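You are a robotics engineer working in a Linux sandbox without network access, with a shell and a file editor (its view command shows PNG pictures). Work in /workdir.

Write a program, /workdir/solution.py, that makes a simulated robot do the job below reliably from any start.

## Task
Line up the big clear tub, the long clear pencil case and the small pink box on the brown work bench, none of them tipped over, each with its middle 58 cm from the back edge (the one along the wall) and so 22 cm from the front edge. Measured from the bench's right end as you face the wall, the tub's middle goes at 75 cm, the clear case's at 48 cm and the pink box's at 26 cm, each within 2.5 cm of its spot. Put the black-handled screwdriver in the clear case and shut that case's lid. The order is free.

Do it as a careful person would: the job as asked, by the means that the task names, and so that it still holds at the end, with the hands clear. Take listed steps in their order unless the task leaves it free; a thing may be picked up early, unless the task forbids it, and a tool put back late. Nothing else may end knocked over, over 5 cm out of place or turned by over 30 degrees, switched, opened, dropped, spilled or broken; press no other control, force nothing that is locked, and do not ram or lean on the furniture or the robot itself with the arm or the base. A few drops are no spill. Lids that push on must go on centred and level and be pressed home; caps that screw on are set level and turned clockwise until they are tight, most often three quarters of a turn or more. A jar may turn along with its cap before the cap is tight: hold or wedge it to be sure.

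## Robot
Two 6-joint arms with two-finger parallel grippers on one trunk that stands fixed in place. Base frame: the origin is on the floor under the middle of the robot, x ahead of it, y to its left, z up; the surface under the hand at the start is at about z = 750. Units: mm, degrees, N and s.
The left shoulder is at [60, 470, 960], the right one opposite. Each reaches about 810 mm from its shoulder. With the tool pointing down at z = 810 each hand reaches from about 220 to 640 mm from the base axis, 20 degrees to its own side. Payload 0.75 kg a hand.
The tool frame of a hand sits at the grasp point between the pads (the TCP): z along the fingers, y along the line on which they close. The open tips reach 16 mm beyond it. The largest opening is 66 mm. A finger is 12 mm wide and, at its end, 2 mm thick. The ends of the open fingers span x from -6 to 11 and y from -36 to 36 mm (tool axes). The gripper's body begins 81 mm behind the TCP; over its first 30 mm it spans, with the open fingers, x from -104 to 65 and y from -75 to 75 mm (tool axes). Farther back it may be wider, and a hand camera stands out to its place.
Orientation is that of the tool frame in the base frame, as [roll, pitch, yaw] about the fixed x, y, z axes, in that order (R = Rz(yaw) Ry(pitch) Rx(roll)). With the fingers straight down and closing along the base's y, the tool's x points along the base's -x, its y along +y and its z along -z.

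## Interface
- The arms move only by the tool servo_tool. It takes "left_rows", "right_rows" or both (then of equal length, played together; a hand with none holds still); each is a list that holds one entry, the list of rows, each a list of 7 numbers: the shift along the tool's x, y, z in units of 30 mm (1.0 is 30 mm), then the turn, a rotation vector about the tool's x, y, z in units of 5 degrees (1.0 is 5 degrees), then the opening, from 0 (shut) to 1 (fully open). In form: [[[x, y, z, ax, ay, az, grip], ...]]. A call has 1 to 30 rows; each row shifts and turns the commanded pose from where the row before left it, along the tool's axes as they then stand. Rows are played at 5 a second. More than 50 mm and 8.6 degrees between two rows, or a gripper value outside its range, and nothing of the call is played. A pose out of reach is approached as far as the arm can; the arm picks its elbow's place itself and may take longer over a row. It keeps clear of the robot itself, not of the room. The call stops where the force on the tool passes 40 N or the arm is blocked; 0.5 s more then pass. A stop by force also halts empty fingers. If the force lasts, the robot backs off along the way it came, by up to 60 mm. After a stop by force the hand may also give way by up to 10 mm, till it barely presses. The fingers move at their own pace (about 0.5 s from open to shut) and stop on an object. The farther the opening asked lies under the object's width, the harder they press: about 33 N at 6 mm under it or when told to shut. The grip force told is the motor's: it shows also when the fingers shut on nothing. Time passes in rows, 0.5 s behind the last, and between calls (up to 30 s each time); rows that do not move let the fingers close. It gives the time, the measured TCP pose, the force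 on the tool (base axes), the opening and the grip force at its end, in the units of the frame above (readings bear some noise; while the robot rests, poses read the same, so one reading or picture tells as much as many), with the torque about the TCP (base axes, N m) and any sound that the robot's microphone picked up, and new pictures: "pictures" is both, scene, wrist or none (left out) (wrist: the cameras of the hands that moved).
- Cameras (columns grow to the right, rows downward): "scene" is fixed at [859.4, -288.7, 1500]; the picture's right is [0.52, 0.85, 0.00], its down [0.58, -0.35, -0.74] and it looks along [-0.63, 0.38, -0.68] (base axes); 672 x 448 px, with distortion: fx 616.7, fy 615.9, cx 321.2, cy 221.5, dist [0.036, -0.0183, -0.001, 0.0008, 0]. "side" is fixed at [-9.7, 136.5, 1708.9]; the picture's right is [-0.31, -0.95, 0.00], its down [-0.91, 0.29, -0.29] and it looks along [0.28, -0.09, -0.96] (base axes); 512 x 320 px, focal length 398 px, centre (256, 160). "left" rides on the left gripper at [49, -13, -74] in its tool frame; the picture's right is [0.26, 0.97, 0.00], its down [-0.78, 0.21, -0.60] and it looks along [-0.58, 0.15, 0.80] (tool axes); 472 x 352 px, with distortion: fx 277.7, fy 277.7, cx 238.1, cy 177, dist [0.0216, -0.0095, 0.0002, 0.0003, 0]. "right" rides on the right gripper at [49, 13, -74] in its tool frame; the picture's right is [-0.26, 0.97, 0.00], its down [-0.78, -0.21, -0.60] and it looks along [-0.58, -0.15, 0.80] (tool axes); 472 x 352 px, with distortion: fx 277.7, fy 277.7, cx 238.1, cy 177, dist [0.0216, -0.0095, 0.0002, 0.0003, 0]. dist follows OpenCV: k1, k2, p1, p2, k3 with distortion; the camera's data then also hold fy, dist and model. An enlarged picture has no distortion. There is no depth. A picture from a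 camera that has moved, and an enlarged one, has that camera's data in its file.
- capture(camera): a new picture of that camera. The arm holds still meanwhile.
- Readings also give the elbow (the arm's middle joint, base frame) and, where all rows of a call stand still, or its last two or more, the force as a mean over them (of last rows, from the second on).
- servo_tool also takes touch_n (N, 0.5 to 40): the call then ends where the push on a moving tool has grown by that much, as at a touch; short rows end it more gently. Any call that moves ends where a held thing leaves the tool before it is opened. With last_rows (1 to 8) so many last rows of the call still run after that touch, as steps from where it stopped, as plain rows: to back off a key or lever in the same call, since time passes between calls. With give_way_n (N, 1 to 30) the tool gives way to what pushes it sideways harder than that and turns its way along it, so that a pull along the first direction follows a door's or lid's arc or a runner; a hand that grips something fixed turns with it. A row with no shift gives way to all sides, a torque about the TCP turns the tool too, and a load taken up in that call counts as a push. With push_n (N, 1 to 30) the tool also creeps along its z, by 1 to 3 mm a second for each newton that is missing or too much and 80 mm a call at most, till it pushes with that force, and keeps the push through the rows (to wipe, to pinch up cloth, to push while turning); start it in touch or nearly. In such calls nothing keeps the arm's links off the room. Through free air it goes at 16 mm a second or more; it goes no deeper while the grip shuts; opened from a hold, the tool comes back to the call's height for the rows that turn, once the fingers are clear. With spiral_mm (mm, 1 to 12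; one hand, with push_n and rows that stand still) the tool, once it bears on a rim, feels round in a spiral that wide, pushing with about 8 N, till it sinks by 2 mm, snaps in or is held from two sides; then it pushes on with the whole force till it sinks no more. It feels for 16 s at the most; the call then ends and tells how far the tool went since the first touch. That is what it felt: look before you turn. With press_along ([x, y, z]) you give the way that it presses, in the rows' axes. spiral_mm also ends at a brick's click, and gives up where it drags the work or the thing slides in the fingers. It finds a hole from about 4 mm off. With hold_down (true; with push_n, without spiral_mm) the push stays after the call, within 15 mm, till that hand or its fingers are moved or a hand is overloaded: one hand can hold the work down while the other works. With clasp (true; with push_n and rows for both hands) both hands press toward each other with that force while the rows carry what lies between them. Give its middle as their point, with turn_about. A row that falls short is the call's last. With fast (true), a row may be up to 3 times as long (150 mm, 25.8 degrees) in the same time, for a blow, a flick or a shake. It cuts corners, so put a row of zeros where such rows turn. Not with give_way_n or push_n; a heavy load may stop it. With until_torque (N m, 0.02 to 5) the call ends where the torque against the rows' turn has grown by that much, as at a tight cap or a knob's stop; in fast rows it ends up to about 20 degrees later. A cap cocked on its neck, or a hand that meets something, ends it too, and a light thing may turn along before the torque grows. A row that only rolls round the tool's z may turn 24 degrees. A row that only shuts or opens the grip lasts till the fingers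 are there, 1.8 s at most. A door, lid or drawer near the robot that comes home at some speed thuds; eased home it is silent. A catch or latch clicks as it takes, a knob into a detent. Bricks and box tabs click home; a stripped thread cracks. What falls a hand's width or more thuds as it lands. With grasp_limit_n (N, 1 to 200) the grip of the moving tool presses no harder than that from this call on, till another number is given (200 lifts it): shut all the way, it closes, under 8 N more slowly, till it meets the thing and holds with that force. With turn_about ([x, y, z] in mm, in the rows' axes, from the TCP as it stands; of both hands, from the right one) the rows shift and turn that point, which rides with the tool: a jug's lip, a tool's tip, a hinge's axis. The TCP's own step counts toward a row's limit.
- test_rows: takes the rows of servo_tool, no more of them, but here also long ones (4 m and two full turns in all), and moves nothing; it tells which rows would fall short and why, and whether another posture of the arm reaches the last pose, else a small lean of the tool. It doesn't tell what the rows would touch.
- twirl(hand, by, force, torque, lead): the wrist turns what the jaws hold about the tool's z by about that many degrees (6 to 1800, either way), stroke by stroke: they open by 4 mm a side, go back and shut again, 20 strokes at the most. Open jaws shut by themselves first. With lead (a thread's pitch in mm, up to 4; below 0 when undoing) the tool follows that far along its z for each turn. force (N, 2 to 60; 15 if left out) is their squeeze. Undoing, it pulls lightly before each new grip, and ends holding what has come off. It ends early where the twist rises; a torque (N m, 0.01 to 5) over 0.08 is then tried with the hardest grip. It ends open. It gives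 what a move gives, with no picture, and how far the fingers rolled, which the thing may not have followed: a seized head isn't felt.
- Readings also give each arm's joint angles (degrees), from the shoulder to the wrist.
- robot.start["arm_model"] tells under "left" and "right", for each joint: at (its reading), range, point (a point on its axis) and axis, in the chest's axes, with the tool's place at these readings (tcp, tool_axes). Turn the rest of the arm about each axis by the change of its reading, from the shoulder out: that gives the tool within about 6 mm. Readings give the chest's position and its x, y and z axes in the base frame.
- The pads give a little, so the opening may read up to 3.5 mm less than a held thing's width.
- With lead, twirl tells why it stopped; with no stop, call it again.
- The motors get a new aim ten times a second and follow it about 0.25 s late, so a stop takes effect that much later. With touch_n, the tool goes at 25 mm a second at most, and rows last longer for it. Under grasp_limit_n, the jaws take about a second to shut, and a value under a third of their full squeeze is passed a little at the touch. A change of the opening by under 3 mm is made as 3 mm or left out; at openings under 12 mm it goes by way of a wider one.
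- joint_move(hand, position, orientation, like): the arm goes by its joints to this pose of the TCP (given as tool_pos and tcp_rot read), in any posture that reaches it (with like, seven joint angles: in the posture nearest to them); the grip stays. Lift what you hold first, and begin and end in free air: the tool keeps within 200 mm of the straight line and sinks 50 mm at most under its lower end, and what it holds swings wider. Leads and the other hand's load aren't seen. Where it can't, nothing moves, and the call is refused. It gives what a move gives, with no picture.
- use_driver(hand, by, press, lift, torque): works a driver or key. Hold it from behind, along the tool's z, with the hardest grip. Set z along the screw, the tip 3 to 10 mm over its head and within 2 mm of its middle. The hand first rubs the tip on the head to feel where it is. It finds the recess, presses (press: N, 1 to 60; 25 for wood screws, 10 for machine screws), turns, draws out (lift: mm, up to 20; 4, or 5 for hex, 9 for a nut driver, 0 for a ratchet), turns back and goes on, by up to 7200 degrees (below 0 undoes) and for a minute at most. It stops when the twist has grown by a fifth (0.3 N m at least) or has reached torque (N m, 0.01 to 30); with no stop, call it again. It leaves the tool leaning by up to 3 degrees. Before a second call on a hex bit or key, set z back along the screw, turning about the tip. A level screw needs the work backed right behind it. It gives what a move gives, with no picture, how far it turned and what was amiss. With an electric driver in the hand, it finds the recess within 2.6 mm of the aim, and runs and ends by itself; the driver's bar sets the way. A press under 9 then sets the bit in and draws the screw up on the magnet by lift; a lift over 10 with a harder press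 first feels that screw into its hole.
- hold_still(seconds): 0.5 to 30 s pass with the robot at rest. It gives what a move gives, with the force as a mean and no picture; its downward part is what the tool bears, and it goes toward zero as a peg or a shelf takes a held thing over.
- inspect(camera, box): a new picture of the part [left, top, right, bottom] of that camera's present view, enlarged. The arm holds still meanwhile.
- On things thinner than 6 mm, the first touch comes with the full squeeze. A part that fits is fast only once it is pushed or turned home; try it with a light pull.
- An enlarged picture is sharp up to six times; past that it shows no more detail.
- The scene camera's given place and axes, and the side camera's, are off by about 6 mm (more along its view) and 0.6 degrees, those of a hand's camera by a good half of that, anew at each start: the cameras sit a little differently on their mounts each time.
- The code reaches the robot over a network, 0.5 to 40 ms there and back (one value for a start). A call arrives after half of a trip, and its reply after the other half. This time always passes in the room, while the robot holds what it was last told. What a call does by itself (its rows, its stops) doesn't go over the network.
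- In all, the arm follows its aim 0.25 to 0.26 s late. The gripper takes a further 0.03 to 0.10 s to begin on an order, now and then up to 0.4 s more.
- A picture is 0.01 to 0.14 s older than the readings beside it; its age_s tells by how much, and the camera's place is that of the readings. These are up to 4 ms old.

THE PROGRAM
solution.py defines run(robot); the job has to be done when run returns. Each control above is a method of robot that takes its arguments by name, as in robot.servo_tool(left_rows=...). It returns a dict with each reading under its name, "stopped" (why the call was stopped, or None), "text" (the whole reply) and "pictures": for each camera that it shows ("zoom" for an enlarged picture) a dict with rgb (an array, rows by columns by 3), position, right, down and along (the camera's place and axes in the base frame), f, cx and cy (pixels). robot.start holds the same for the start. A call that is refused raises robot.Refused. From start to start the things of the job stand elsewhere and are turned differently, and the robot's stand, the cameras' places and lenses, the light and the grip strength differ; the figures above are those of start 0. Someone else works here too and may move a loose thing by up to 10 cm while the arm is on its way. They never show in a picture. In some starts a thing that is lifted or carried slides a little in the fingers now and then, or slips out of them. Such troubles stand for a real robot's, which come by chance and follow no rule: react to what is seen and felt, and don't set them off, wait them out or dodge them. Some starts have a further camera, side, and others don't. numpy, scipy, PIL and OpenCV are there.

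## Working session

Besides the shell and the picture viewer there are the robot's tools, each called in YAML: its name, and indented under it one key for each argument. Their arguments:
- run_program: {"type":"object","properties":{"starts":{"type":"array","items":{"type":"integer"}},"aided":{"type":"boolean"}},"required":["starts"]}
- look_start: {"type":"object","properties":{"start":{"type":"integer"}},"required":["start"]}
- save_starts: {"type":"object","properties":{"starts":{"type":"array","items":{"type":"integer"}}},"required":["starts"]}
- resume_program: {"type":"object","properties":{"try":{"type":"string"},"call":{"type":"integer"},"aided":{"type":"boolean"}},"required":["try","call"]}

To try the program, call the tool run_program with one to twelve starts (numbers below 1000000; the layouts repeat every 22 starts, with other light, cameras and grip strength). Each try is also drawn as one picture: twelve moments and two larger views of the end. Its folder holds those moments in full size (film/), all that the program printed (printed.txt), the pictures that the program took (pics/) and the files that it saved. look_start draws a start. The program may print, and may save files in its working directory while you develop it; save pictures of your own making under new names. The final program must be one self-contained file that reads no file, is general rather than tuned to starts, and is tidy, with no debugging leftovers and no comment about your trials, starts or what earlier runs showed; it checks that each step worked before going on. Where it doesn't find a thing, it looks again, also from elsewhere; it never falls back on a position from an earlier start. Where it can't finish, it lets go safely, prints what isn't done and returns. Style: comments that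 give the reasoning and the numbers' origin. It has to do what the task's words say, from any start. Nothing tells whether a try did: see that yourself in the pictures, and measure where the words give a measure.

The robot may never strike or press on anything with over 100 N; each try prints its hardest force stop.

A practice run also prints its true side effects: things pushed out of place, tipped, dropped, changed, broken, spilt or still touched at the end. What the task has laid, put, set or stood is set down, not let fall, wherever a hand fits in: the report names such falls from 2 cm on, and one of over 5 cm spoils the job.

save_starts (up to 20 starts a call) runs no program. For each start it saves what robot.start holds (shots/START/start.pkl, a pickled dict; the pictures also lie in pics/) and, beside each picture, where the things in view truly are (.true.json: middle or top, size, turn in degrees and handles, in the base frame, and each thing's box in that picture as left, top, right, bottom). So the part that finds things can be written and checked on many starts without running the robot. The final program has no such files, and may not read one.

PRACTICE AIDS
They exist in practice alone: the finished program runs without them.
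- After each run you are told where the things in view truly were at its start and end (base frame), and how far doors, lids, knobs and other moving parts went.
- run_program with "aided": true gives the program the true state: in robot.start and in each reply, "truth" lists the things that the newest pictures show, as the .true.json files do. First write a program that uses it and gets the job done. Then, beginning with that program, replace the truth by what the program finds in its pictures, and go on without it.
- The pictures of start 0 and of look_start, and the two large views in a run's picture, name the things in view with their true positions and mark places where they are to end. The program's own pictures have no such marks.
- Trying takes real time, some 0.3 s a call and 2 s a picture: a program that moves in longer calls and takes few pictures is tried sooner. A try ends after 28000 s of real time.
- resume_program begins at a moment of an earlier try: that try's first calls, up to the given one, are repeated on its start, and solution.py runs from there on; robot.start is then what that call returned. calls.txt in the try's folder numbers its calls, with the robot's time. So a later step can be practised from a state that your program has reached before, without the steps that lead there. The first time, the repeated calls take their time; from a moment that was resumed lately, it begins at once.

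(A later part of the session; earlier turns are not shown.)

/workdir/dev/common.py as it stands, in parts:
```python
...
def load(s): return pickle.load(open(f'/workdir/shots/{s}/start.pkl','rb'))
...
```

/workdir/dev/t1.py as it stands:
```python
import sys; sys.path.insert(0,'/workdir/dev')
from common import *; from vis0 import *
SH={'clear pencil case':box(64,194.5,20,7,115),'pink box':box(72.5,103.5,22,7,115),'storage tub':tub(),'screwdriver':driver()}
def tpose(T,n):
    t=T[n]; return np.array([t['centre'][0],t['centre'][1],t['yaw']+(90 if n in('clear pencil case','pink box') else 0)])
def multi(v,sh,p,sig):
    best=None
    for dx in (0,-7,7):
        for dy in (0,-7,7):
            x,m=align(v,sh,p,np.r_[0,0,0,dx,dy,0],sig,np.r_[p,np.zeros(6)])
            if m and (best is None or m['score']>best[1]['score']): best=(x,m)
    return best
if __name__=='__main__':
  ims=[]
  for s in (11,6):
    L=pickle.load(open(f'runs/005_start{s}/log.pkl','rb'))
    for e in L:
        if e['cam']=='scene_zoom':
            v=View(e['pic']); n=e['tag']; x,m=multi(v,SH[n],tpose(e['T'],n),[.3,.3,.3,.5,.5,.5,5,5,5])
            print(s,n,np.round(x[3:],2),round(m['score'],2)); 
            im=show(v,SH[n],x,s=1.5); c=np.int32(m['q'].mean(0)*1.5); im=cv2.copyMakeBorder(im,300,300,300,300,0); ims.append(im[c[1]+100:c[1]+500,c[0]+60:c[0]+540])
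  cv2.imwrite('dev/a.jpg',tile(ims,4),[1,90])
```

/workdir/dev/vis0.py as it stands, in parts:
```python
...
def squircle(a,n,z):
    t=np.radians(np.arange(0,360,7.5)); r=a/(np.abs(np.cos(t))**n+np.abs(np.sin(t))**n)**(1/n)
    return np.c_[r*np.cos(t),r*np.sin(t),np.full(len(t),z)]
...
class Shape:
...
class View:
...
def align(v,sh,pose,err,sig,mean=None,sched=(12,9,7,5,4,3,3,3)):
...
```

run_program:
  starts: [2,3,4,7,9,10,12,16,17,20,32,39]
  aided: true

```text
start 2: the program ran to its end; ended at 28 s after 33 calls; force stops 0; side effects: none; picture: runs/008_start2/film.png
truly, at the start (base frame, mm): clear pencil case middle [282.0, -27.0, 760.0], turned -90.0 degrees; work bench top [580.0, 110.0, 750.0], turned -90.0 degrees; screwdriver middle [273.0, 124.0, 758.0], turned -154.0 degrees; clear pencil case top [283.0, -27.0, 752.0], turned -90.0 degrees; clear pencil case lid middle [335.0, -27.0, 799.0], turned to 115.0 degrees (shut 0.0, open 115.0); storage tub middle [516.0, 231.0, 802.0], turned -6.0 degrees; pink box middle [275.0, -272.0, 761.0], turned -90.0 degrees; pink box lid middle [334.0, -272.0, 805.0], turned to 115.0 degrees (shut 0.0, open 115.0); plush flower middle [592.0, -149.0, 768.0]; artificial plant middle [583.0, -16.0, 781.0], turned -129.0 degrees; striped plush pig middle [684.0, -151.0, 776.0]; drive stick middle [712.0, -204.0, 787.0], turned to -0.0 degrees (shut 0.0, open 25.0); remote control middle [740.0, -171.0, 761.0], turned -136.0 degrees; radio car middle [739.0, -347.0, 777.0], turned 72.0 degrees; front wheels middle [756.0, -297.0, 765.0], turned to 0.0 degrees (shut 0.0, open 360.0)
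truly, at the end (base frame, mm): clear pencil case middle [282.0, -27.0, 760.0], turned -90.0 degrees; work bench top [580.0, 110.0, 750.0], turned -90.0 degrees; screwdriver middle [273.0, 124.0, 758.0], turned -154.0 degrees; clear pencil case top [283.0, -27.0, 752.0], turned -90.0 degrees; clear pencil case lid middle [335.0, -27.0, 799.0], turned to 115.0 degrees (shut 0.0, open 115.0); storage tub middle [516.0, 231.0, 802.0], turned -6.0 degrees; pink box middle [275.0, -272.0, 761.0], turned -90.0 degrees; pink box lid middle [334.0, -272.0, 805.0], turned to 115.0 degrees (shut 0.0, open 115.0); artificial plant middle [583.0, -16.0, 781.0], turned -129.0 degrees; plush flower middle [592.0, -149.0, 768.0]
truly, parts that move: clear pencil case lid turns from 0 (shut) to 115 (open) degrees: 115 at the start, 115 to 115 on the way, 115 at the end; pink box lid turns from 0 (shut) to 115 (open) degrees: 115 at the start, 115 to 115 on the way, 115 at the end; drive stick turns from 0 (shut) to 25 (open) degrees: -0 at the start, -0 to -0 on the way, -0 at the end; front wheels turns from 0 (shut) to 360 (open) degrees: 0 at the start, 0 to 0 on the way, 0 at the end

start 3: the program ran to its end; ended at 26 s after 33 calls; force stops 0; side effects: none; picture: runs/008_start3/film.png
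truly, at the start (base frame, mm): clear pencil case middle [307.0, 47.0, 760.0], turned -90.0 degrees; work bench top [580.0, 160.0, 750.0], turned -90.0 degrees; screwdriver middle [239.0, 71.0, 758.0], turned -91.0 degrees; clear pencil case top [307.0, 47.0, 752.0], turned -90.0 degrees; clear pencil case lid middle [359.0, 47.0, 799.0], turned to 115.0 degrees (shut 0.0, open 115.0); storage tub middle [510.0, 291.0, 802.0], turned 4.0 degrees; pink box middle [289.0, -258.0, 761.0], turned -90.0 degrees; pink box lid middle [347.0, -258.0, 805.0], turned to 115.0 degrees (shut 0.0, open 115.0); plush flower middle [592.0, -99.0, 768.0]; artificial plant middle [583.0, 34.0, 781.0], turned -129.0 degrees; striped plush pig middle [684.0, -101.0, 776.0]; drive stick middle [712.0, -154.0, 787.0], turned to -0.0 degrees (shut 0.0, open 25.0)
truly, at the end (base frame, mm): clear pencil case middle [307.0, 47.0, 760.0], turned -90.0 degrees; work bench top [580.0, 160.0, 750.0], turned -90.0 degrees; screwdriver middle [239.0, 71.0, 758.0], turned -91.0 degrees; clear pencil case top [307.0, 47.0, 752.0], turned -90.0 degrees; clear pencil case lid middle [359.0, 47.0, 799.0], turned to 115.0 degrees (shut 0.0, open 115.0); storage tub middle [510.0, 291.0, 802.0], turned 4.0 degrees; pink box middle [289.0, -258.0, 761.0], turned -90.0 degrees; pink box lid middle [347.0, -258.0, 805.0], turned to 115.0 degrees (shut 0.0, open 115.0); artificial plant middle [583.0, 34.0, 781.0], turned -129.0 degrees; plush flower middle [592.0, -99.0, 768.0]
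truly, parts that move: clear pencil case lid turns from 0 (shut) to 115 (open) degrees: 115 at the start, 115 to 115 on the way, 115 at the end; pink box lid turns from 0 (shut) to 115 (open) degrees: 115 at the start, 115 to 115 on the way, 115 at the end; drive stick turns from 0 (shut) to 25 (open) degrees: -0 at the start, -0 to -0 on the way, -0 at the end

start 4: the program ran to its end; ended at 27 s after 33 calls; force stops 0; side effects: none; picture: runs/008_start4/film.png
truly, at the start (base frame, mm): clear pencil case middle [298.0, -116.0, 760.0], turned -90.0 degrees; work bench top [580.0, 110.0, 750.0], turned -90.0 degrees; screwdriver middle [302.0, 187.0, 758.0], turned 151.0 degrees; clear pencil case top [299.0, -116.0, 752.0], turned -90.0 degrees; clear pencil case lid middle [351.0, -116.0, 799.0], turned to 115.0 degrees (shut 0.0, open 115.0); storage tub middle [535.0, 208.0, 802.0], turned -178.0 degrees; pink box middle [287.0, -402.0, 761.0], turned -90.0 degrees; pink box lid middle [346.0, -402.0, 805.0], turned to 115.0 degrees (shut 0.0, open 115.0); plush flower middle [592.0, -149.0, 768.0]; drive stick middle [712.0, -204.0, 787.0], turned to -0.0 degrees (shut 0.0, open 25.0); striped plush pig middle [684.0, -151.0, 776.0]; artificial plant middle [583.0, -16.0, 781.0], turned -129.0 degrees; radio car middle [739.0, -347.0, 777.0], turned 72.0 degrees; rear wheels middle [723.0, -396.0, 765.0], turned to 0.0 degrees (shut 0.0, open 360.0); front wheels middle [756.0, -297.0, 765.0], turned to 0.0 degrees (shut 0.0, open 360.0); remote control middle [740.0, -171.0, 761.0], turned -136.0 degrees
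truly, at the end (base frame, mm): clear pencil case middle [298.0, -116.0, 760.0], turned -90.0 degrees; work bench top [580.0, 110.0, 750.0], turned -90.0 degrees; screwdriver middle [302.0, 187.0, 758.0], turned 151.0 degrees; clear pencil case top [299.0, -116.0, 752.0], turned -90.0 degrees; clear pencil case lid middle [351.0, -116.0, 799.0], turned to 115.0 degrees (shut 0.0, open 115.0); storage tub middle [535.0, 208.0, 802.0], turned -178.0 degrees; pink box middle [287.0, -402.0, 761.0], turned -90.0 degrees; pink box lid middle [346.0, -402.0, 805.0], turned to 115.0 degrees (shut 0.0, open 115.0); artificial plant middle [583.0, -16.0, 781.0], turned -129.0 degrees; plush flower middle [592.0, -149.0, 768.0]
truly, parts that move: clear pencil case lid turns from 0 (shut) to 115 (open) degrees: 115 at the start, 115 to 115 on the way, 115 at the end; pink box lid turns from 0 (shut) to 115 (open) degrees: 115 at the start, 115 to 115 on the way, 115 at the end; drive stick turns from 0 (shut) to 25 (open) degrees: -0 at the start, -0 to -0 on the way, -0 at the end; rear wheels turns from 0 (shut) to 360 (open) degrees: 0 at the start, 0 to 0 on the way, 0 at the end; front wheels turns from 0 (shut) to 360 (open) degrees: 0 at the start, 0 to 0 on the way, 0 at the end

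start 7: the program ran to its end; ended at 25 s after 33 calls; force stops 0; side effects: none; picture: runs/008_start7/film.png
truly, at the start (base frame, mm): clear pencil case middle [328.0, -19.0, 760.0], turned -90.0 degrees; work bench top [630.0, 210.0, 750.0], turned -90.0 degrees; screwdriver middle [292.0, 285.0, 758.0], turned 68.0 degrees; clear pencil case top [328.0, -19.0, 752.0], turned -90.0 degrees; clear pencil case lid middle [380.0, -19.0, 799.0], turned to 115.0 degrees (shut 0.0, open 115.0); storage tub middle [557.0, 340.0, 802.0], turned -1.0 degrees; pink box middle [335.0, -313.0, 761.0], turned -90.0 degrees; pink box lid middle [393.0, -313.0, 805.0], turned to 115.0 degrees (shut 0.0, open 115.0); plush flower middle [642.0, -49.0, 768.0]; artificial plant middle [633.0, 84.0, 781.0], turned -129.0 degrees; striped plush pig middle [734.0, -51.0, 776.0]; drive stick middle [762.0, -104.0, 787.0], turned to -0.0 degrees (shut 0.0, open 25.0); radio car middle [790.0, -247.0, 777.0], turned 72.0 degrees
truly, at the end (base frame, mm): clear pencil case middle [328.0, -19.0, 760.0], turned -90.0 degrees; work bench top [630.0, 210.0, 750.0], turned -90.0 degrees; screwdriver middle [292.0, 285.0, 758.0], turned 68.0 degrees; clear pencil case top [328.0, -19.0, 752.0], turned -90.0 degrees; clear pencil case lid middle [380.0, -19.0, 799.0], turned to 115.0 degrees (shut 0.0, open 115.0); storage tub middle [557.0, 340.0, 802.0], turned -1.0 degrees; pink box middle [335.0, -313.0, 761.0], turned -90.0 degrees; pink box lid middle [393.0, -313.0, 805.0], turned to 115.0 degrees (shut 0.0, open 115.0); artificial plant middle [633.0, 84.0, 781.0], turned -129.0 degrees
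truly, parts that move: clear pencil case lid turns from 0 (shut) to 115 (open) degrees: 115 at the start, 115 to 115 on the way, 115 at the end; pink box lid turns from 0 (shut) to 115 (open) degrees: 115 at the start, 115 to 115 on the way, 115 at the end; drive stick turns from 0 (shut) to 25 (open) degrees: -0 at the start, -0 to -0 on the way, -0 at the end; rear wheels turns from 0 (shut) to 360 (open) degrees: 0 at the start, 0 to 0 on the way, 0 at the end

start 9: the program ran to its end; ended at 24 s after 33 calls; force stops 0; side effects: none; picture: runs/008_start9/film.png
truly, at the start (base frame, mm): clear pencil case middle [286.0, -55.0, 760.0], turned -90.0 degrees; work bench top [580.0, 110.0, 750.0], turned -90.0 degrees; screwdriver middle [310.0, 183.0, 758.0], turned -35.0 degrees; clear pencil case top [286.0, -55.0, 752.0], turned -90.0 degrees; clear pencil case lid middle [338.0, -55.0, 799.0], turned to 115.0 degrees (shut 0.0, open 115.0); storage tub middle [535.0, 250.0, 802.0], turned 84.0 degrees; pink box middle [277.0, -391.0, 761.0], turned -90.0 degrees; pink box lid middle [335.0, -391.0, 805.0], turned to 115.0 degrees (shut 0.0, open 115.0); artificial plant middle [583.0, -16.0, 781.0], turned -129.0 degrees; plush flower middle [592.0, -149.0, 768.0]; striped plush pig middle [684.0, -151.0, 776.0]; drive stick middle [712.0, -204.0, 787.0], turned to -0.0 degrees (shut 0.0, open 25.0)
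truly, at the end (base frame, mm): clear pencil case middle [286.0, -55.0, 760.0], turned -90.0 degrees; work bench top [580.0, 110.0, 750.0], turned -90.0 degrees; screwdriver middle [310.0, 183.0, 758.0], turned -35.0 degrees; clear pencil case top [286.0, -55.0, 752.0], turned -90.0 degrees; clear pencil case lid middle [338.0, -55.0, 799.0], turned to 115.0 degrees (shut 0.0, open 115.0); storage tub middle [535.0, 250.0, 802.0], turned 84.0 degrees; pink box middle [277.0, -391.0, 761.0], turned -90.0 degrees; pink box lid middle [335.0, -391.0, 805.0], turned to 115.0 degrees (shut 0.0, open 115.0); artificial plant middle [583.0, -16.0, 781.0], turned -129.0 degrees
truly, parts that move: clear pencil case lid turns from 0 (shut) to 115 (open) degrees: 115 at the start, 115 to 115 on the way, 115 at the end; pink box lid turns from 0 (shut) to 115 (open) degrees: 115 at the start, 115 to 115 on the way, 115 at the end; drive stick turns from 0 (shut) to 25 (open) degrees: -0 at the start, -0 to -0 on the way, -0 at the end; test button slides from 0 (shut) to 3 (open) mm: -0 at the start, -0 to -0 on the way, -0 at the end

start 10: the program ran to its end; ended at 29 s after 33 calls; force stops 0; side effects: none; picture: runs/008_start10/film.png
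truly, at the start (base frame, mm): clear pencil case middle [353.0, -7.0, 760.0], turned -90.0 degrees; work bench top [630.0, 210.0, 750.0], turned -90.0 degrees; screwdriver middle [260.0, 126.0, 758.0], turned 115.0 degrees; clear pencil case top [353.0, -7.0, 752.0], turned -90.0 degrees; clear pencil case lid middle [405.0, -7.0, 799.0], turned to 115.0 degrees (shut 0.0, open 115.0); storage tub middle [570.0, 310.0, 802.0], turned -90.0 degrees; pink box middle [354.0, -168.0, 761.0], turned -90.0 degrees; pink box lid middle [412.0, -168.0, 805.0], turned to 115.0 degrees (shut 0.0, open 115.0); plush flower middle [642.0, -49.0, 768.0]; artificial plant middle [633.0, 84.0, 781.0], turned -129.0 degrees; striped plush pig middle [734.0, -51.0, 776.0]; drive stick middle [762.0, -104.0, 787.0], turned to -0.0 degrees (shut 0.0, open 25.0)
truly, at the end (base frame, mm): clear pencil case middle [353.0, -7.0, 760.0], turned -90.0 degrees; work bench top [630.0, 210.0, 750.0], turned -90.0 degrees; screwdriver middle [260.0, 126.0, 758.0], turned 115.0 degrees; clear pencil case top [353.0, -7.0, 752.0], turned -90.0 degrees; clear pencil case lid middle [405.0, -7.0, 799.0], turned to 115.0 degrees (shut 0.0, open 115.0); storage tub middle [570.0, 310.0, 802.0], turned -90.0 degrees; pink box middle [354.0, -168.0, 761.0], turned -90.0 degrees; pink box lid middle [412.0, -168.0, 805.0], turned to 115.0 degrees (shut 0.0, open 115.0); artificial plant middle [633.0, 84.0, 781.0], turned -129.0 degrees; plush flower middle [642.0, -49.0, 768.0]
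truly, parts that move: clear pencil case lid turns from 0 (shut) to 115 (open) degrees: 115 at the start, 115 to 115 on the way, 115 at the end; pink box lid turns from 0 (shut) to 115 (open) degrees: 115 at the start, 115 to 115 on the way, 115 at the end; drive stick turns from 0 (shut) to 25 (open) degrees: -0 at the start, -0 to -0 on the way, -0 at the end; rear wheels turns from 0 (shut) to 360 (open) degrees: 0 at the start, 0 to 0 on the way, 0 at the end

start 12: the program ran to its end; ended at 25 s after 33 calls; force stops 0; side effects: none; picture: runs/008_start12/film.png
truly, at the start (base frame, mm): clear pencil case middle [332.0, -107.0, 760.0], turned -90.0 degrees; work bench top [630.0, 160.0, 750.0], turned -90.0 degrees; screwdriver middle [370.0, 156.0, 758.0], turned -88.0 degrees; clear pencil case top [333.0, -107.0, 752.0], turned -90.0 degrees; clear pencil case lid middle [385.0, -107.0, 799.0], turned to 115.0 degrees (shut 0.0, open 115.0); storage tub middle [566.0, 326.0, 802.0], turned 174.0 degrees; pink box middle [356.0, -321.0, 761.0], turned -90.0 degrees; pink box lid middle [415.0, -321.0, 805.0], turned to 115.0 degrees (shut 0.0, open 115.0); plush flower middle [642.0, -99.0, 768.0]; artificial plant middle [633.0, 34.0, 781.0], turned -129.0 degrees; striped plush pig middle [734.0, -101.0, 776.0]; drive stick middle [762.0, -154.0, 787.0], turned to -0.0 degrees (shut 0.0, open 25.0); radio car middle [789.0, -297.0, 777.0], turned 72.0 degrees; rear wheels middle [773.0, -346.0, 765.0], turned to 0.0 degrees (shut 0.0, open 360.0); front wheels middle [806.0, -247.0, 765.0], turned to 0.0 degrees (shut 0.0, open 360.0); remote control middle [790.0, -121.0, 761.0], turned -136.0 degrees
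truly, at the end (base frame, mm): clear pencil case middle [361.0, -44.0, 760.0], turned -98.0 degrees; work bench top [630.0, 160.0, 750.0], turned -90.0 degrees; screwdriver middle [370.0, 156.0, 758.0], turned -88.0 degrees; clear pencil case top [361.0, -44.0, 752.0], turned -98.0 degrees; clear pencil case lid middle [413.0, -51.0, 799.0], turned to 115.0 degrees (shut 0.0, open 115.0); storage tub middle [566.0, 326.0, 802.0], turned 174.0 degrees; pink box middle [356.0, -321.0, 761.0], turned -90.0 degrees; pink box lid middle [415.0, -321.0, 805.0], turned to 115.0 degrees (shut 0.0, open 115.0); artificial plant middle [633.0, 34.0, 781.0], turned -129.0 degrees; plush flower middle [642.0, -99.0, 768.0]
truly, parts that move: clear pencil case lid turns from 0 (shut) to 115 (open) degrees: 115 at the start, 115 to 115 on the way, 115 at the end; pink box lid turns from 0 (shut) to 115 (open) degrees: 115 at the start, 115 to 115 on the way, 115 at the end; drive stick turns from 0 (shut) to 25 (open) degrees: -0 at the start, -0 to -0 on the way, -0 at the end; rear wheels turns from 0 (shut) to 360 (open) degrees: 0 at the start, 0 to 0 on the way, 0 at the end; front wheels turns from 0 (shut) to 360 (open) degrees: 0 at the start, 0 to 0 on the way, 0 at the end

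start 16: the program ran to its end; ended at 27 s after 33 calls; force stops 0; side effects: none; picture: runs/008_start16/film.png
truly, at the start (base frame, mm): clear pencil case middle [363.0, 27.0, 760.0], turned -90.0 degrees; work bench top [630.0, 160.0, 750.0], turned -90.0 degrees; screwdriver middle [331.0, 257.0, 758.0], turned -133.0 degrees; clear pencil case top [363.0, 27.0, 752.0], turned -90.0 degrees; clear pencil case lid middle [415.0, 27.0, 799.0], turned to 115.0 degrees (shut 0.0, open 115.0); storage tub middle [582.0, 300.0, 802.0], turned 94.0 degrees; pink box middle [330.0, -253.0, 761.0], turned -90.0 degrees; pink box lid middle [389.0, -253.0, 805.0], turned to 115.0 degrees (shut 0.0, open 115.0); plush flower middle [642.0, -99.0, 768.0]; artificial plant middle [633.0, 34.0, 781.0], turned -129.0 degrees; striped plush pig middle [734.0, -101.0, 776.0]
truly, at the end (base frame, mm): clear pencil case middle [363.0, 27.0, 760.0], turned -90.0 degrees; work bench top [630.0, 160.0, 750.0], turned -90.0 degrees; screwdriver middle [331.0, 257.0, 758.0], turned -133.0 degrees; clear pencil case top [363.0, 27.0, 752.0], turned -90.0 degrees; clear pencil case lid middle [415.0, 27.0, 799.0], turned to 115.0 degrees (shut 0.0, open 115.0); storage tub middle [582.0, 300.0, 802.0], turned 94.0 degrees; pink box middle [330.0, -253.0, 761.0], turned -90.0 degrees; pink box lid middle [389.0, -253.0, 805.0], turned to 115.0 degrees (shut 0.0, open 115.0); artificial plant middle [633.0, 34.0, 781.0], turned -129.0 degrees
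truly, parts that move: clear pencil case lid turns from 0 (shut) to 115 (open) degrees: 115 at the start, 115 to 115 on the way, 115 at the end; pink box lid turns from 0 (shut) to 115 (open) degrees: 115 at the start, 115 to 115 on the way, 115 at the end

start 17: the program ran to its end; ended at 27 s after 33 calls; force stops 0; side effects: none; picture: runs/008_start17/film.png
truly, at the start (base frame, mm): clear pencil case middle [307.0, -54.0, 760.0], turned -90.0 degrees; work bench top [580.0, 160.0, 750.0], turned -90.0 degrees; screwdriver middle [344.0, 186.0, 758.0], turned 116.0 degrees; clear pencil case top [308.0, -54.0, 752.0], turned -90.0 degrees; clear pencil case lid middle [360.0, -54.0, 799.0], turned to 115.0 degrees (shut 0.0, open 115.0); storage tub middle [539.0, 320.0, 802.0], turned 2.0 degrees; pink box middle [291.0, -280.0, 761.0], turned -90.0 degrees; pink box lid middle [350.0, -280.0, 805.0], turned to 115.0 degrees (shut 0.0, open 115.0); artificial plant middle [583.0, 34.0, 781.0], turned -129.0 degrees; plush flower middle [592.0, -99.0, 768.0]; striped plush pig middle [684.0, -101.0, 776.0]; drive stick middle [712.0, -154.0, 787.0], turned to -0.0 degrees (shut 0.0, open 25.0); plush puppy middle [740.0, 31.0, 768.0]; remote control middle [740.0, -121.0, 761.0], turned -136.0 degrees; radio car middle [739.0, -297.0, 777.0], turned 72.0 degrees; rear wheels middle [723.0, -346.0, 765.0], turned to 0.0 degrees (shut 0.0, open 360.0)
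truly, at the end (base frame, mm): clear pencil case middle [307.0, -54.0, 760.0], turned -90.0 degrees; work bench top [580.0, 160.0, 750.0], turned -90.0 degrees; screwdriver middle [344.0, 186.0, 758.0], turned 116.0 degrees; clear pencil case top [308.0, -54.0, 752.0], turned -90.0 degrees; clear pencil case lid middle [360.0, -54.0, 799.0], turned to 115.0 degrees (shut 0.0, open 115.0); storage tub middle [539.0, 320.0, 802.0], turned 2.0 degrees; pink box middle [291.0, -280.0, 761.0], turned -90.0 degrees; pink box lid middle [350.0, -280.0, 805.0], turned to 115.0 degrees (shut 0.0, open 115.0); artificial plant middle [583.0, 34.0, 781.0], turned -129.0 degrees; plush flower middle [592.0, -99.0, 768.0]; plush puppy middle [740.0, 31.0, 768.0]; striped plush pig middle [684.0, -101.0, 776.0]
truly, parts that move: clear pencil case lid turns from 0 (shut) to 115 (open) degrees: 115 at the start, 115 to 115 on the way, 115 at the end; pink box lid turns from 0 (shut) to 115 (open) degrees: 115 at the start, 115 to 115 on the way, 115 at the end; drive stick turns from 0 (shut) to 25 (open) degrees: -0 at the start, -0 to -0 on the way, -0 at the end; rear wheels turns from 0 (shut) to 360 (open) degrees: 0 at the start, 0 to 0 on the way, 0 at the end; front wheels turns from 0 (shut) to 360 (open) degrees: 0 at the start, 0 to 0 on the way, 0 at the end

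start 20: the program ran to its end; ended at 27 s after 33 calls; force stops 0; side effects: none; picture: runs/008_start20/film.png
truly, at the start (base frame, mm): clear pencil case middle [264.0, -21.0, 760.0], turned -90.0 degrees; work bench top [580.0, 110.0, 750.0], turned -90.0 degrees; screwdriver middle [252.0, 144.0, 758.0], turned 159.0 degrees; clear pencil case top [265.0, -21.0, 752.0], turned -90.0 degrees; clear pencil case lid middle [317.0, -21.0, 799.0], turned to 115.0 degrees (shut 0.0, open 115.0); storage tub middle [510.0, 250.0, 802.0], turned 87.0 degrees; pink box middle [264.0, -288.0, 761.0], turned -90.0 degrees; pink box lid middle [323.0, -288.0, 805.0], turned to 115.0 degrees (shut 0.0, open 115.0); plush flower middle [592.0, -149.0, 768.0]; artificial plant middle [583.0, -16.0, 781.0], turned -129.0 degrees; striped plush pig middle [684.0, -151.0, 776.0]; drive stick middle [712.0, -204.0, 787.0], turned to -0.0 degrees (shut 0.0, open 25.0); remote control middle [740.0, -171.0, 761.0], turned -136.0 degrees
truly, at the end (base frame, mm): clear pencil case middle [264.0, -21.0, 760.0], turned -90.0 degrees; work bench top [580.0, 110.0, 750.0], turned -90.0 degrees; screwdriver middle [252.0, 144.0, 758.0], turned 159.0 degrees; clear pencil case top [265.0, -21.0, 752.0], turned -90.0 degrees; clear pencil case lid middle [317.0, -21.0, 799.0], turned to 115.0 degrees (shut 0.0, open 115.0); storage tub middle [510.0, 250.0, 802.0], turned 87.0 degrees; pink box middle [264.0, -288.0, 761.0], turned -90.0 degrees; pink box lid middle [323.0, -288.0, 805.0], turned to 115.0 degrees (shut 0.0, open 115.0); artificial plant middle [583.0, -16.0, 781.0], turned -129.0 degrees; plush flower middle [592.0, -149.0, 768.0]
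truly, parts that move: clear pencil case lid turns from 0 (shut) to 115 (open) degrees: 115 at the start, 115 to 115 on the way, 115 at the end; pink box lid turns from 0 (shut) to 115 (open) degrees: 115 at the start, 115 to 115 on the way, 115 at the end; drive stick turns from 0 (shut) to 25 (open) degrees: -0 at the start, -0 to -0 on the way, -0 at the end

start 32: the program ran to its end; ended at 29 s after 33 calls; force stops 0; side effects: none; picture: runs/008_start32/film.png
truly, at the start (base frame, mm): clear pencil case middle [352.0, -7.0, 760.0], turned -90.0 degrees; work bench top [630.0, 210.0, 750.0], turned -90.0 degrees; screwdriver middle [260.0, 126.0, 758.0], turned 115.0 degrees; clear pencil case top [353.0, -7.0, 752.0], turned -90.0 degrees; clear pencil case lid middle [405.0, -7.0, 799.0], turned to 115.0 degrees (shut 0.0, open 115.0); storage tub middle [570.0, 310.0, 802.0], turned -90.0 degrees; pink box middle [353.0, -168.0, 761.0], turned -90.0 degrees; pink box lid middle [412.0, -168.0, 805.0], turned to 115.0 degrees (shut 0.0, open 115.0); artificial plant middle [633.0, 84.0, 781.0], turned -129.0 degrees; plush flower middle [642.0, -49.0, 768.0]
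truly, at the end (base frame, mm): clear pencil case middle [352.0, -7.0, 760.0], turned -90.0 degrees; work bench top [630.0, 210.0, 750.0], turned -90.0 degrees; screwdriver middle [260.0, 126.0, 758.0], turned 115.0 degrees; clear pencil case top [353.0, -7.0, 752.0], turned -90.0 degrees; clear pencil case lid middle [405.0, -7.0, 799.0], turned to 115.0 degrees (shut 0.0, open 115.0); storage tub middle [570.0, 310.0, 802.0], turned -90.0 degrees; pink box middle [353.0, -168.0, 761.0], turned -90.0 degrees; pink box lid middle [412.0, -168.0, 805.0], turned to 115.0 degrees (shut 0.0, open 115.0); artificial plant middle [633.0, 84.0, 781.0], turned -129.0 degrees; plush flower middle [642.0, -49.0, 768.0]
truly, parts that move: clear pencil case lid turns from 0 (shut) to 115 (open) degrees: 115 at the start, 115 to 115 on the way, 115 at the end; pink box lid turns from 0 (shut) to 115 (open) degrees: 115 at the start, 115 to 115 on the way, 115 at the end; drive stick turns from 0 (shut) to 25 (open) degrees: -0 at the start, -0 to -0 on the way, -0 at the end; rear wheels turns from 0 (shut) to 360 (open) degrees: 0 at the start, 0 to 0 on the way, 0 at the end

start 39: the program ran to its end; ended at 26 s after 33 calls; force stops 0; side effects: none; picture: runs/008_start39/film.png
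truly, at the start (base frame, mm): clear pencil case middle [307.0, -54.0, 760.0], turned -90.0 degrees; work bench top [580.0, 160.0, 750.0], turned -90.0 degrees; screwdriver middle [344.0, 186.0, 758.0], turned 116.0 degrees; clear pencil case top [308.0, -54.0, 752.0], turned -90.0 degrees; clear pencil case lid middle [360.0, -54.0, 799.0], turned to 115.0 degrees (shut 0.0, open 115.0); storage tub middle [539.0, 320.0, 802.0], turned 2.0 degrees; pink box middle [291.0, -280.0, 761.0], turned -90.0 degrees; pink box lid middle [350.0, -280.0, 805.0], turned to 115.0 degrees (shut 0.0, open 115.0); plush flower middle [592.0, -99.0, 768.0]; artificial plant middle [583.0, 34.0, 781.0], turned -129.0 degrees; striped plush pig middle [684.0, -101.0, 776.0]; drive stick middle [712.0, -154.0, 787.0], turned to -0.0 degrees (shut 0.0, open 25.0); remote control middle [740.0, -121.0, 761.0], turned -136.0 degrees; radio car middle [739.0, -297.0, 777.0], turned 72.0 degrees
truly, at the end (base frame, mm): clear pencil case middle [307.0, -54.0, 760.0], turned -90.0 degrees; work bench top [580.0, 160.0, 750.0], turned -90.0 degrees; screwdriver middle [344.0, 186.0, 758.0], turned 116.0 degrees; clear pencil case top [308.0, -54.0, 752.0], turned -90.0 degrees; clear pencil case lid middle [360.0, -54.0, 799.0], turned to 115.0 degrees (shut 0.0, open 115.0); storage tub middle [539.0, 320.0, 802.0], turned 2.0 degrees; pink box middle [291.0, -280.0, 761.0], turned -90.0 degrees; pink box lid middle [350.0, -280.0, 805.0], turned to 115.0 degrees (shut 0.0, open 115.0); artificial plant middle [583.0, 34.0, 781.0], turned -129.0 degrees; plush flower middle [592.0, -99.0, 768.0]; plush puppy middle [740.0, 31.0, 768.0]; striped plush pig middle [684.0, -101.0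, 776.0]
truly, parts that move: clear pencil case lid turns from 0 (shut) to 115 (open) degrees: 115 at the start, 115 to 115 on the way, 115 at the end; pink box lid turns from 0 (shut) to 115 (open) degrees: 115 at the start, 115 to 115 on the way, 115 at the end; drive stick turns from 0 (shut) to 25 (open) degrees: -0 at the start, -0 to -0 on the way, -0 at the end
```

```bash
cd /workdir; cat > dev/t2.py <<'E'
import sys; sys.path.insert(0,'/workdir/dev')
from t1 import *
import glob,re
runs=sorted(glob.glob('runs/008_start*'))+sorted(glob.glob('runs/005_start*'))
for e in pickle.load(open('runs/008_start12/log.pkl','rb')):
    if e['cam']in('left','right'): print(e['tag'],e['T']['clear pencil case']['centre'],end='; ')
print()
data=[]
for r in runs:
    L=pickle.load(open(r+'/log.pkl','rb'))
    for cam in ('scene','side'):
        Z={e['tag']:e for e in L if e['cam']==cam+'_zoom'}
        sig=np.array([.35,.35,.35,4,4,4]); V={n:View(e['pic']) for n,e in Z.items()}; T=L[0]['T']
        ms=[]
        for n in ('clear pencil case','pink box'):
            b=multi(V[n],SH[n],tpose(T,n),[.3,.3,.3,.5,.5,.5,5,5,5])
            if b and b[1]['score']>.55: ms.append((n,b[1]))
        if len(ms)<2: print('skip',r,cam); continue
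        err=np.zeros(6)
        for it in range(3):
            A=np.diag(sig**-2.); g=-err/sig**2
            for n,m in ms:
                J,res=jac(V[n],m,tpose(T,n),err); w=m['w']*.1/(1+(m['off']/1.5)**2); J=J[:,3:]
                A+=(J.T*w)@J; g+=(J.T*w)@res
            err+=np.linalg.solve(A,g)
        data.append((r,cam,Z,err))
pickle.dump(data,open('dev/cal.pkl','wb'))
print(np.array([d[3] for d in data]).std(0))
from scipy.optimize import minimize
def tune(name,make,p0,steps,sig,cams=('scene','side')):
    items=[]
    for r,cam,Z,err in data:
        v=View(Z[name]['pic']); items.append([v,tpose(Z[name]['T'],name),err])
    p=np.array(p0,float)
    def ev(p):
        sh=make(*p); S=[]
        for v,pose,err in items:
            x,m=align(v,sh,pose,err,sig,sched=(7,4,3)); S.append(m['score'] if m else 0)
        return np.mean(S)
    best=ev(p); print(name,'start',best)
    for sc in (2,1,1,.5):
        for i in range(len(p)):
            for sg in (1,-1):
                ok=False
                while True:
                    q=p.copy(); q[i]+=sg*sc*steps[i]; s=ev(q)
                    if s>best+2e-4: best,p,ok=s,q,True
                    else: break
                if ok: break
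        print(np.round(p,2),round(best,3),flush=True)
tight=[1.5,1.5,.5,.02,.02,.02,.3,.3,.3]
def tub2(a,n,sk,b,nb,zb,h,a2): return Shape([np.vstack([squircle(a,n,h),squircle(a,n,h-sk)]),np.vstack([squircle(a2,n,h-sk),squircle(b,nb,zb)])],[],PALE,0.05,8)
tune('storage tub',tub2,[108.5,3.3,7,82,3.3,2,104,102],[.7,.1,1.5,1.5,.2,2,1,1.5],tight)
tune('clear pencil case',lambda w,l,h,t,hx,hz,r,ri:box(w,l,h,t,115,hx,hz,r,ri),[64,194.5,20,7,.5,0,6.5,.8],[.4,.4,.4,.5,.4,.4,.7,.2],tight)
tune('pink box',lambda w,l,h,t,hx,hz,r,ri:box(w,l,h,t,115,hx,hz,r,ri),[72.5,103.5,22,7,.5,0,6.5,.8],[.4,.4,.4,.5,.4,.4,.7,.2],tight)
E
time python3 dev/t2.py
```

```text
bench1 [332.0, -107.0, 760.0]; bench2 [332.0, -107.0, 760.0]; pink1 [332.0, -107.0, 760.0]; pink2 [332.0, -107.0, 760.0]; tub1 [332.0, -107.0, 760.0]; tub2 [332.0, -107.0, 760.0]; sd1 [332.0, -107.0, 760.0]; case1 [332.0, -107.0, 760.0]; case2 [337.0, -97.0, 760.0]; sd2 [361.0, -44.0, 760.0]; 
skip runs/008_start39 scene
skip runs/008_start4 scene
[0.22275066 0.21786248 0.2831417  2.50126711 2.74827552 3.30297207]
storage tub start 0.3876859029919724
[111.3   3.3   7.   88.    3.3   2.  104.  108. ] 0.769
[111.3   3.3   7.   88.    3.5   4.  104.  108. ] 0.776
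[111.3   3.3   7.   89.5   3.3   4.  103.  108. ] 0.794
[111.3    3.25   7.75  90.25   3.3    4.   103.   108.  ] 0.805
clear pencil case start 0.8164147199925994
[ 64.  194.5  19.2   7.    0.5   0.    6.5   0.8] 0.822
[ 64.4 194.5  18.8   7.    0.5   0.    6.5   0.8] 0.834
[ 64.4 194.5  18.8   7.    0.5   0.    6.5   0.8] 0.834
[ 64.4 194.7  18.8   7.    0.5   0.    6.5   0.8] 0.835
pink box start 0.809305498301884
[ 72.5 103.5  20.4   7.    0.5   0.    6.5   0.8] 0.833
[ 72.5 103.5  20.8   7.    0.5   0.    6.5   0.8] 0.834
[ 72.5 103.5  20.8   7.    0.5   0.    6.5   0.8] 0.834
[ 72.3 103.5  20.8   7.    0.5   0.    6.5   0.8] 0.835
real	0m41.163s
user	0m40.581s
sys	0m0.495s
```

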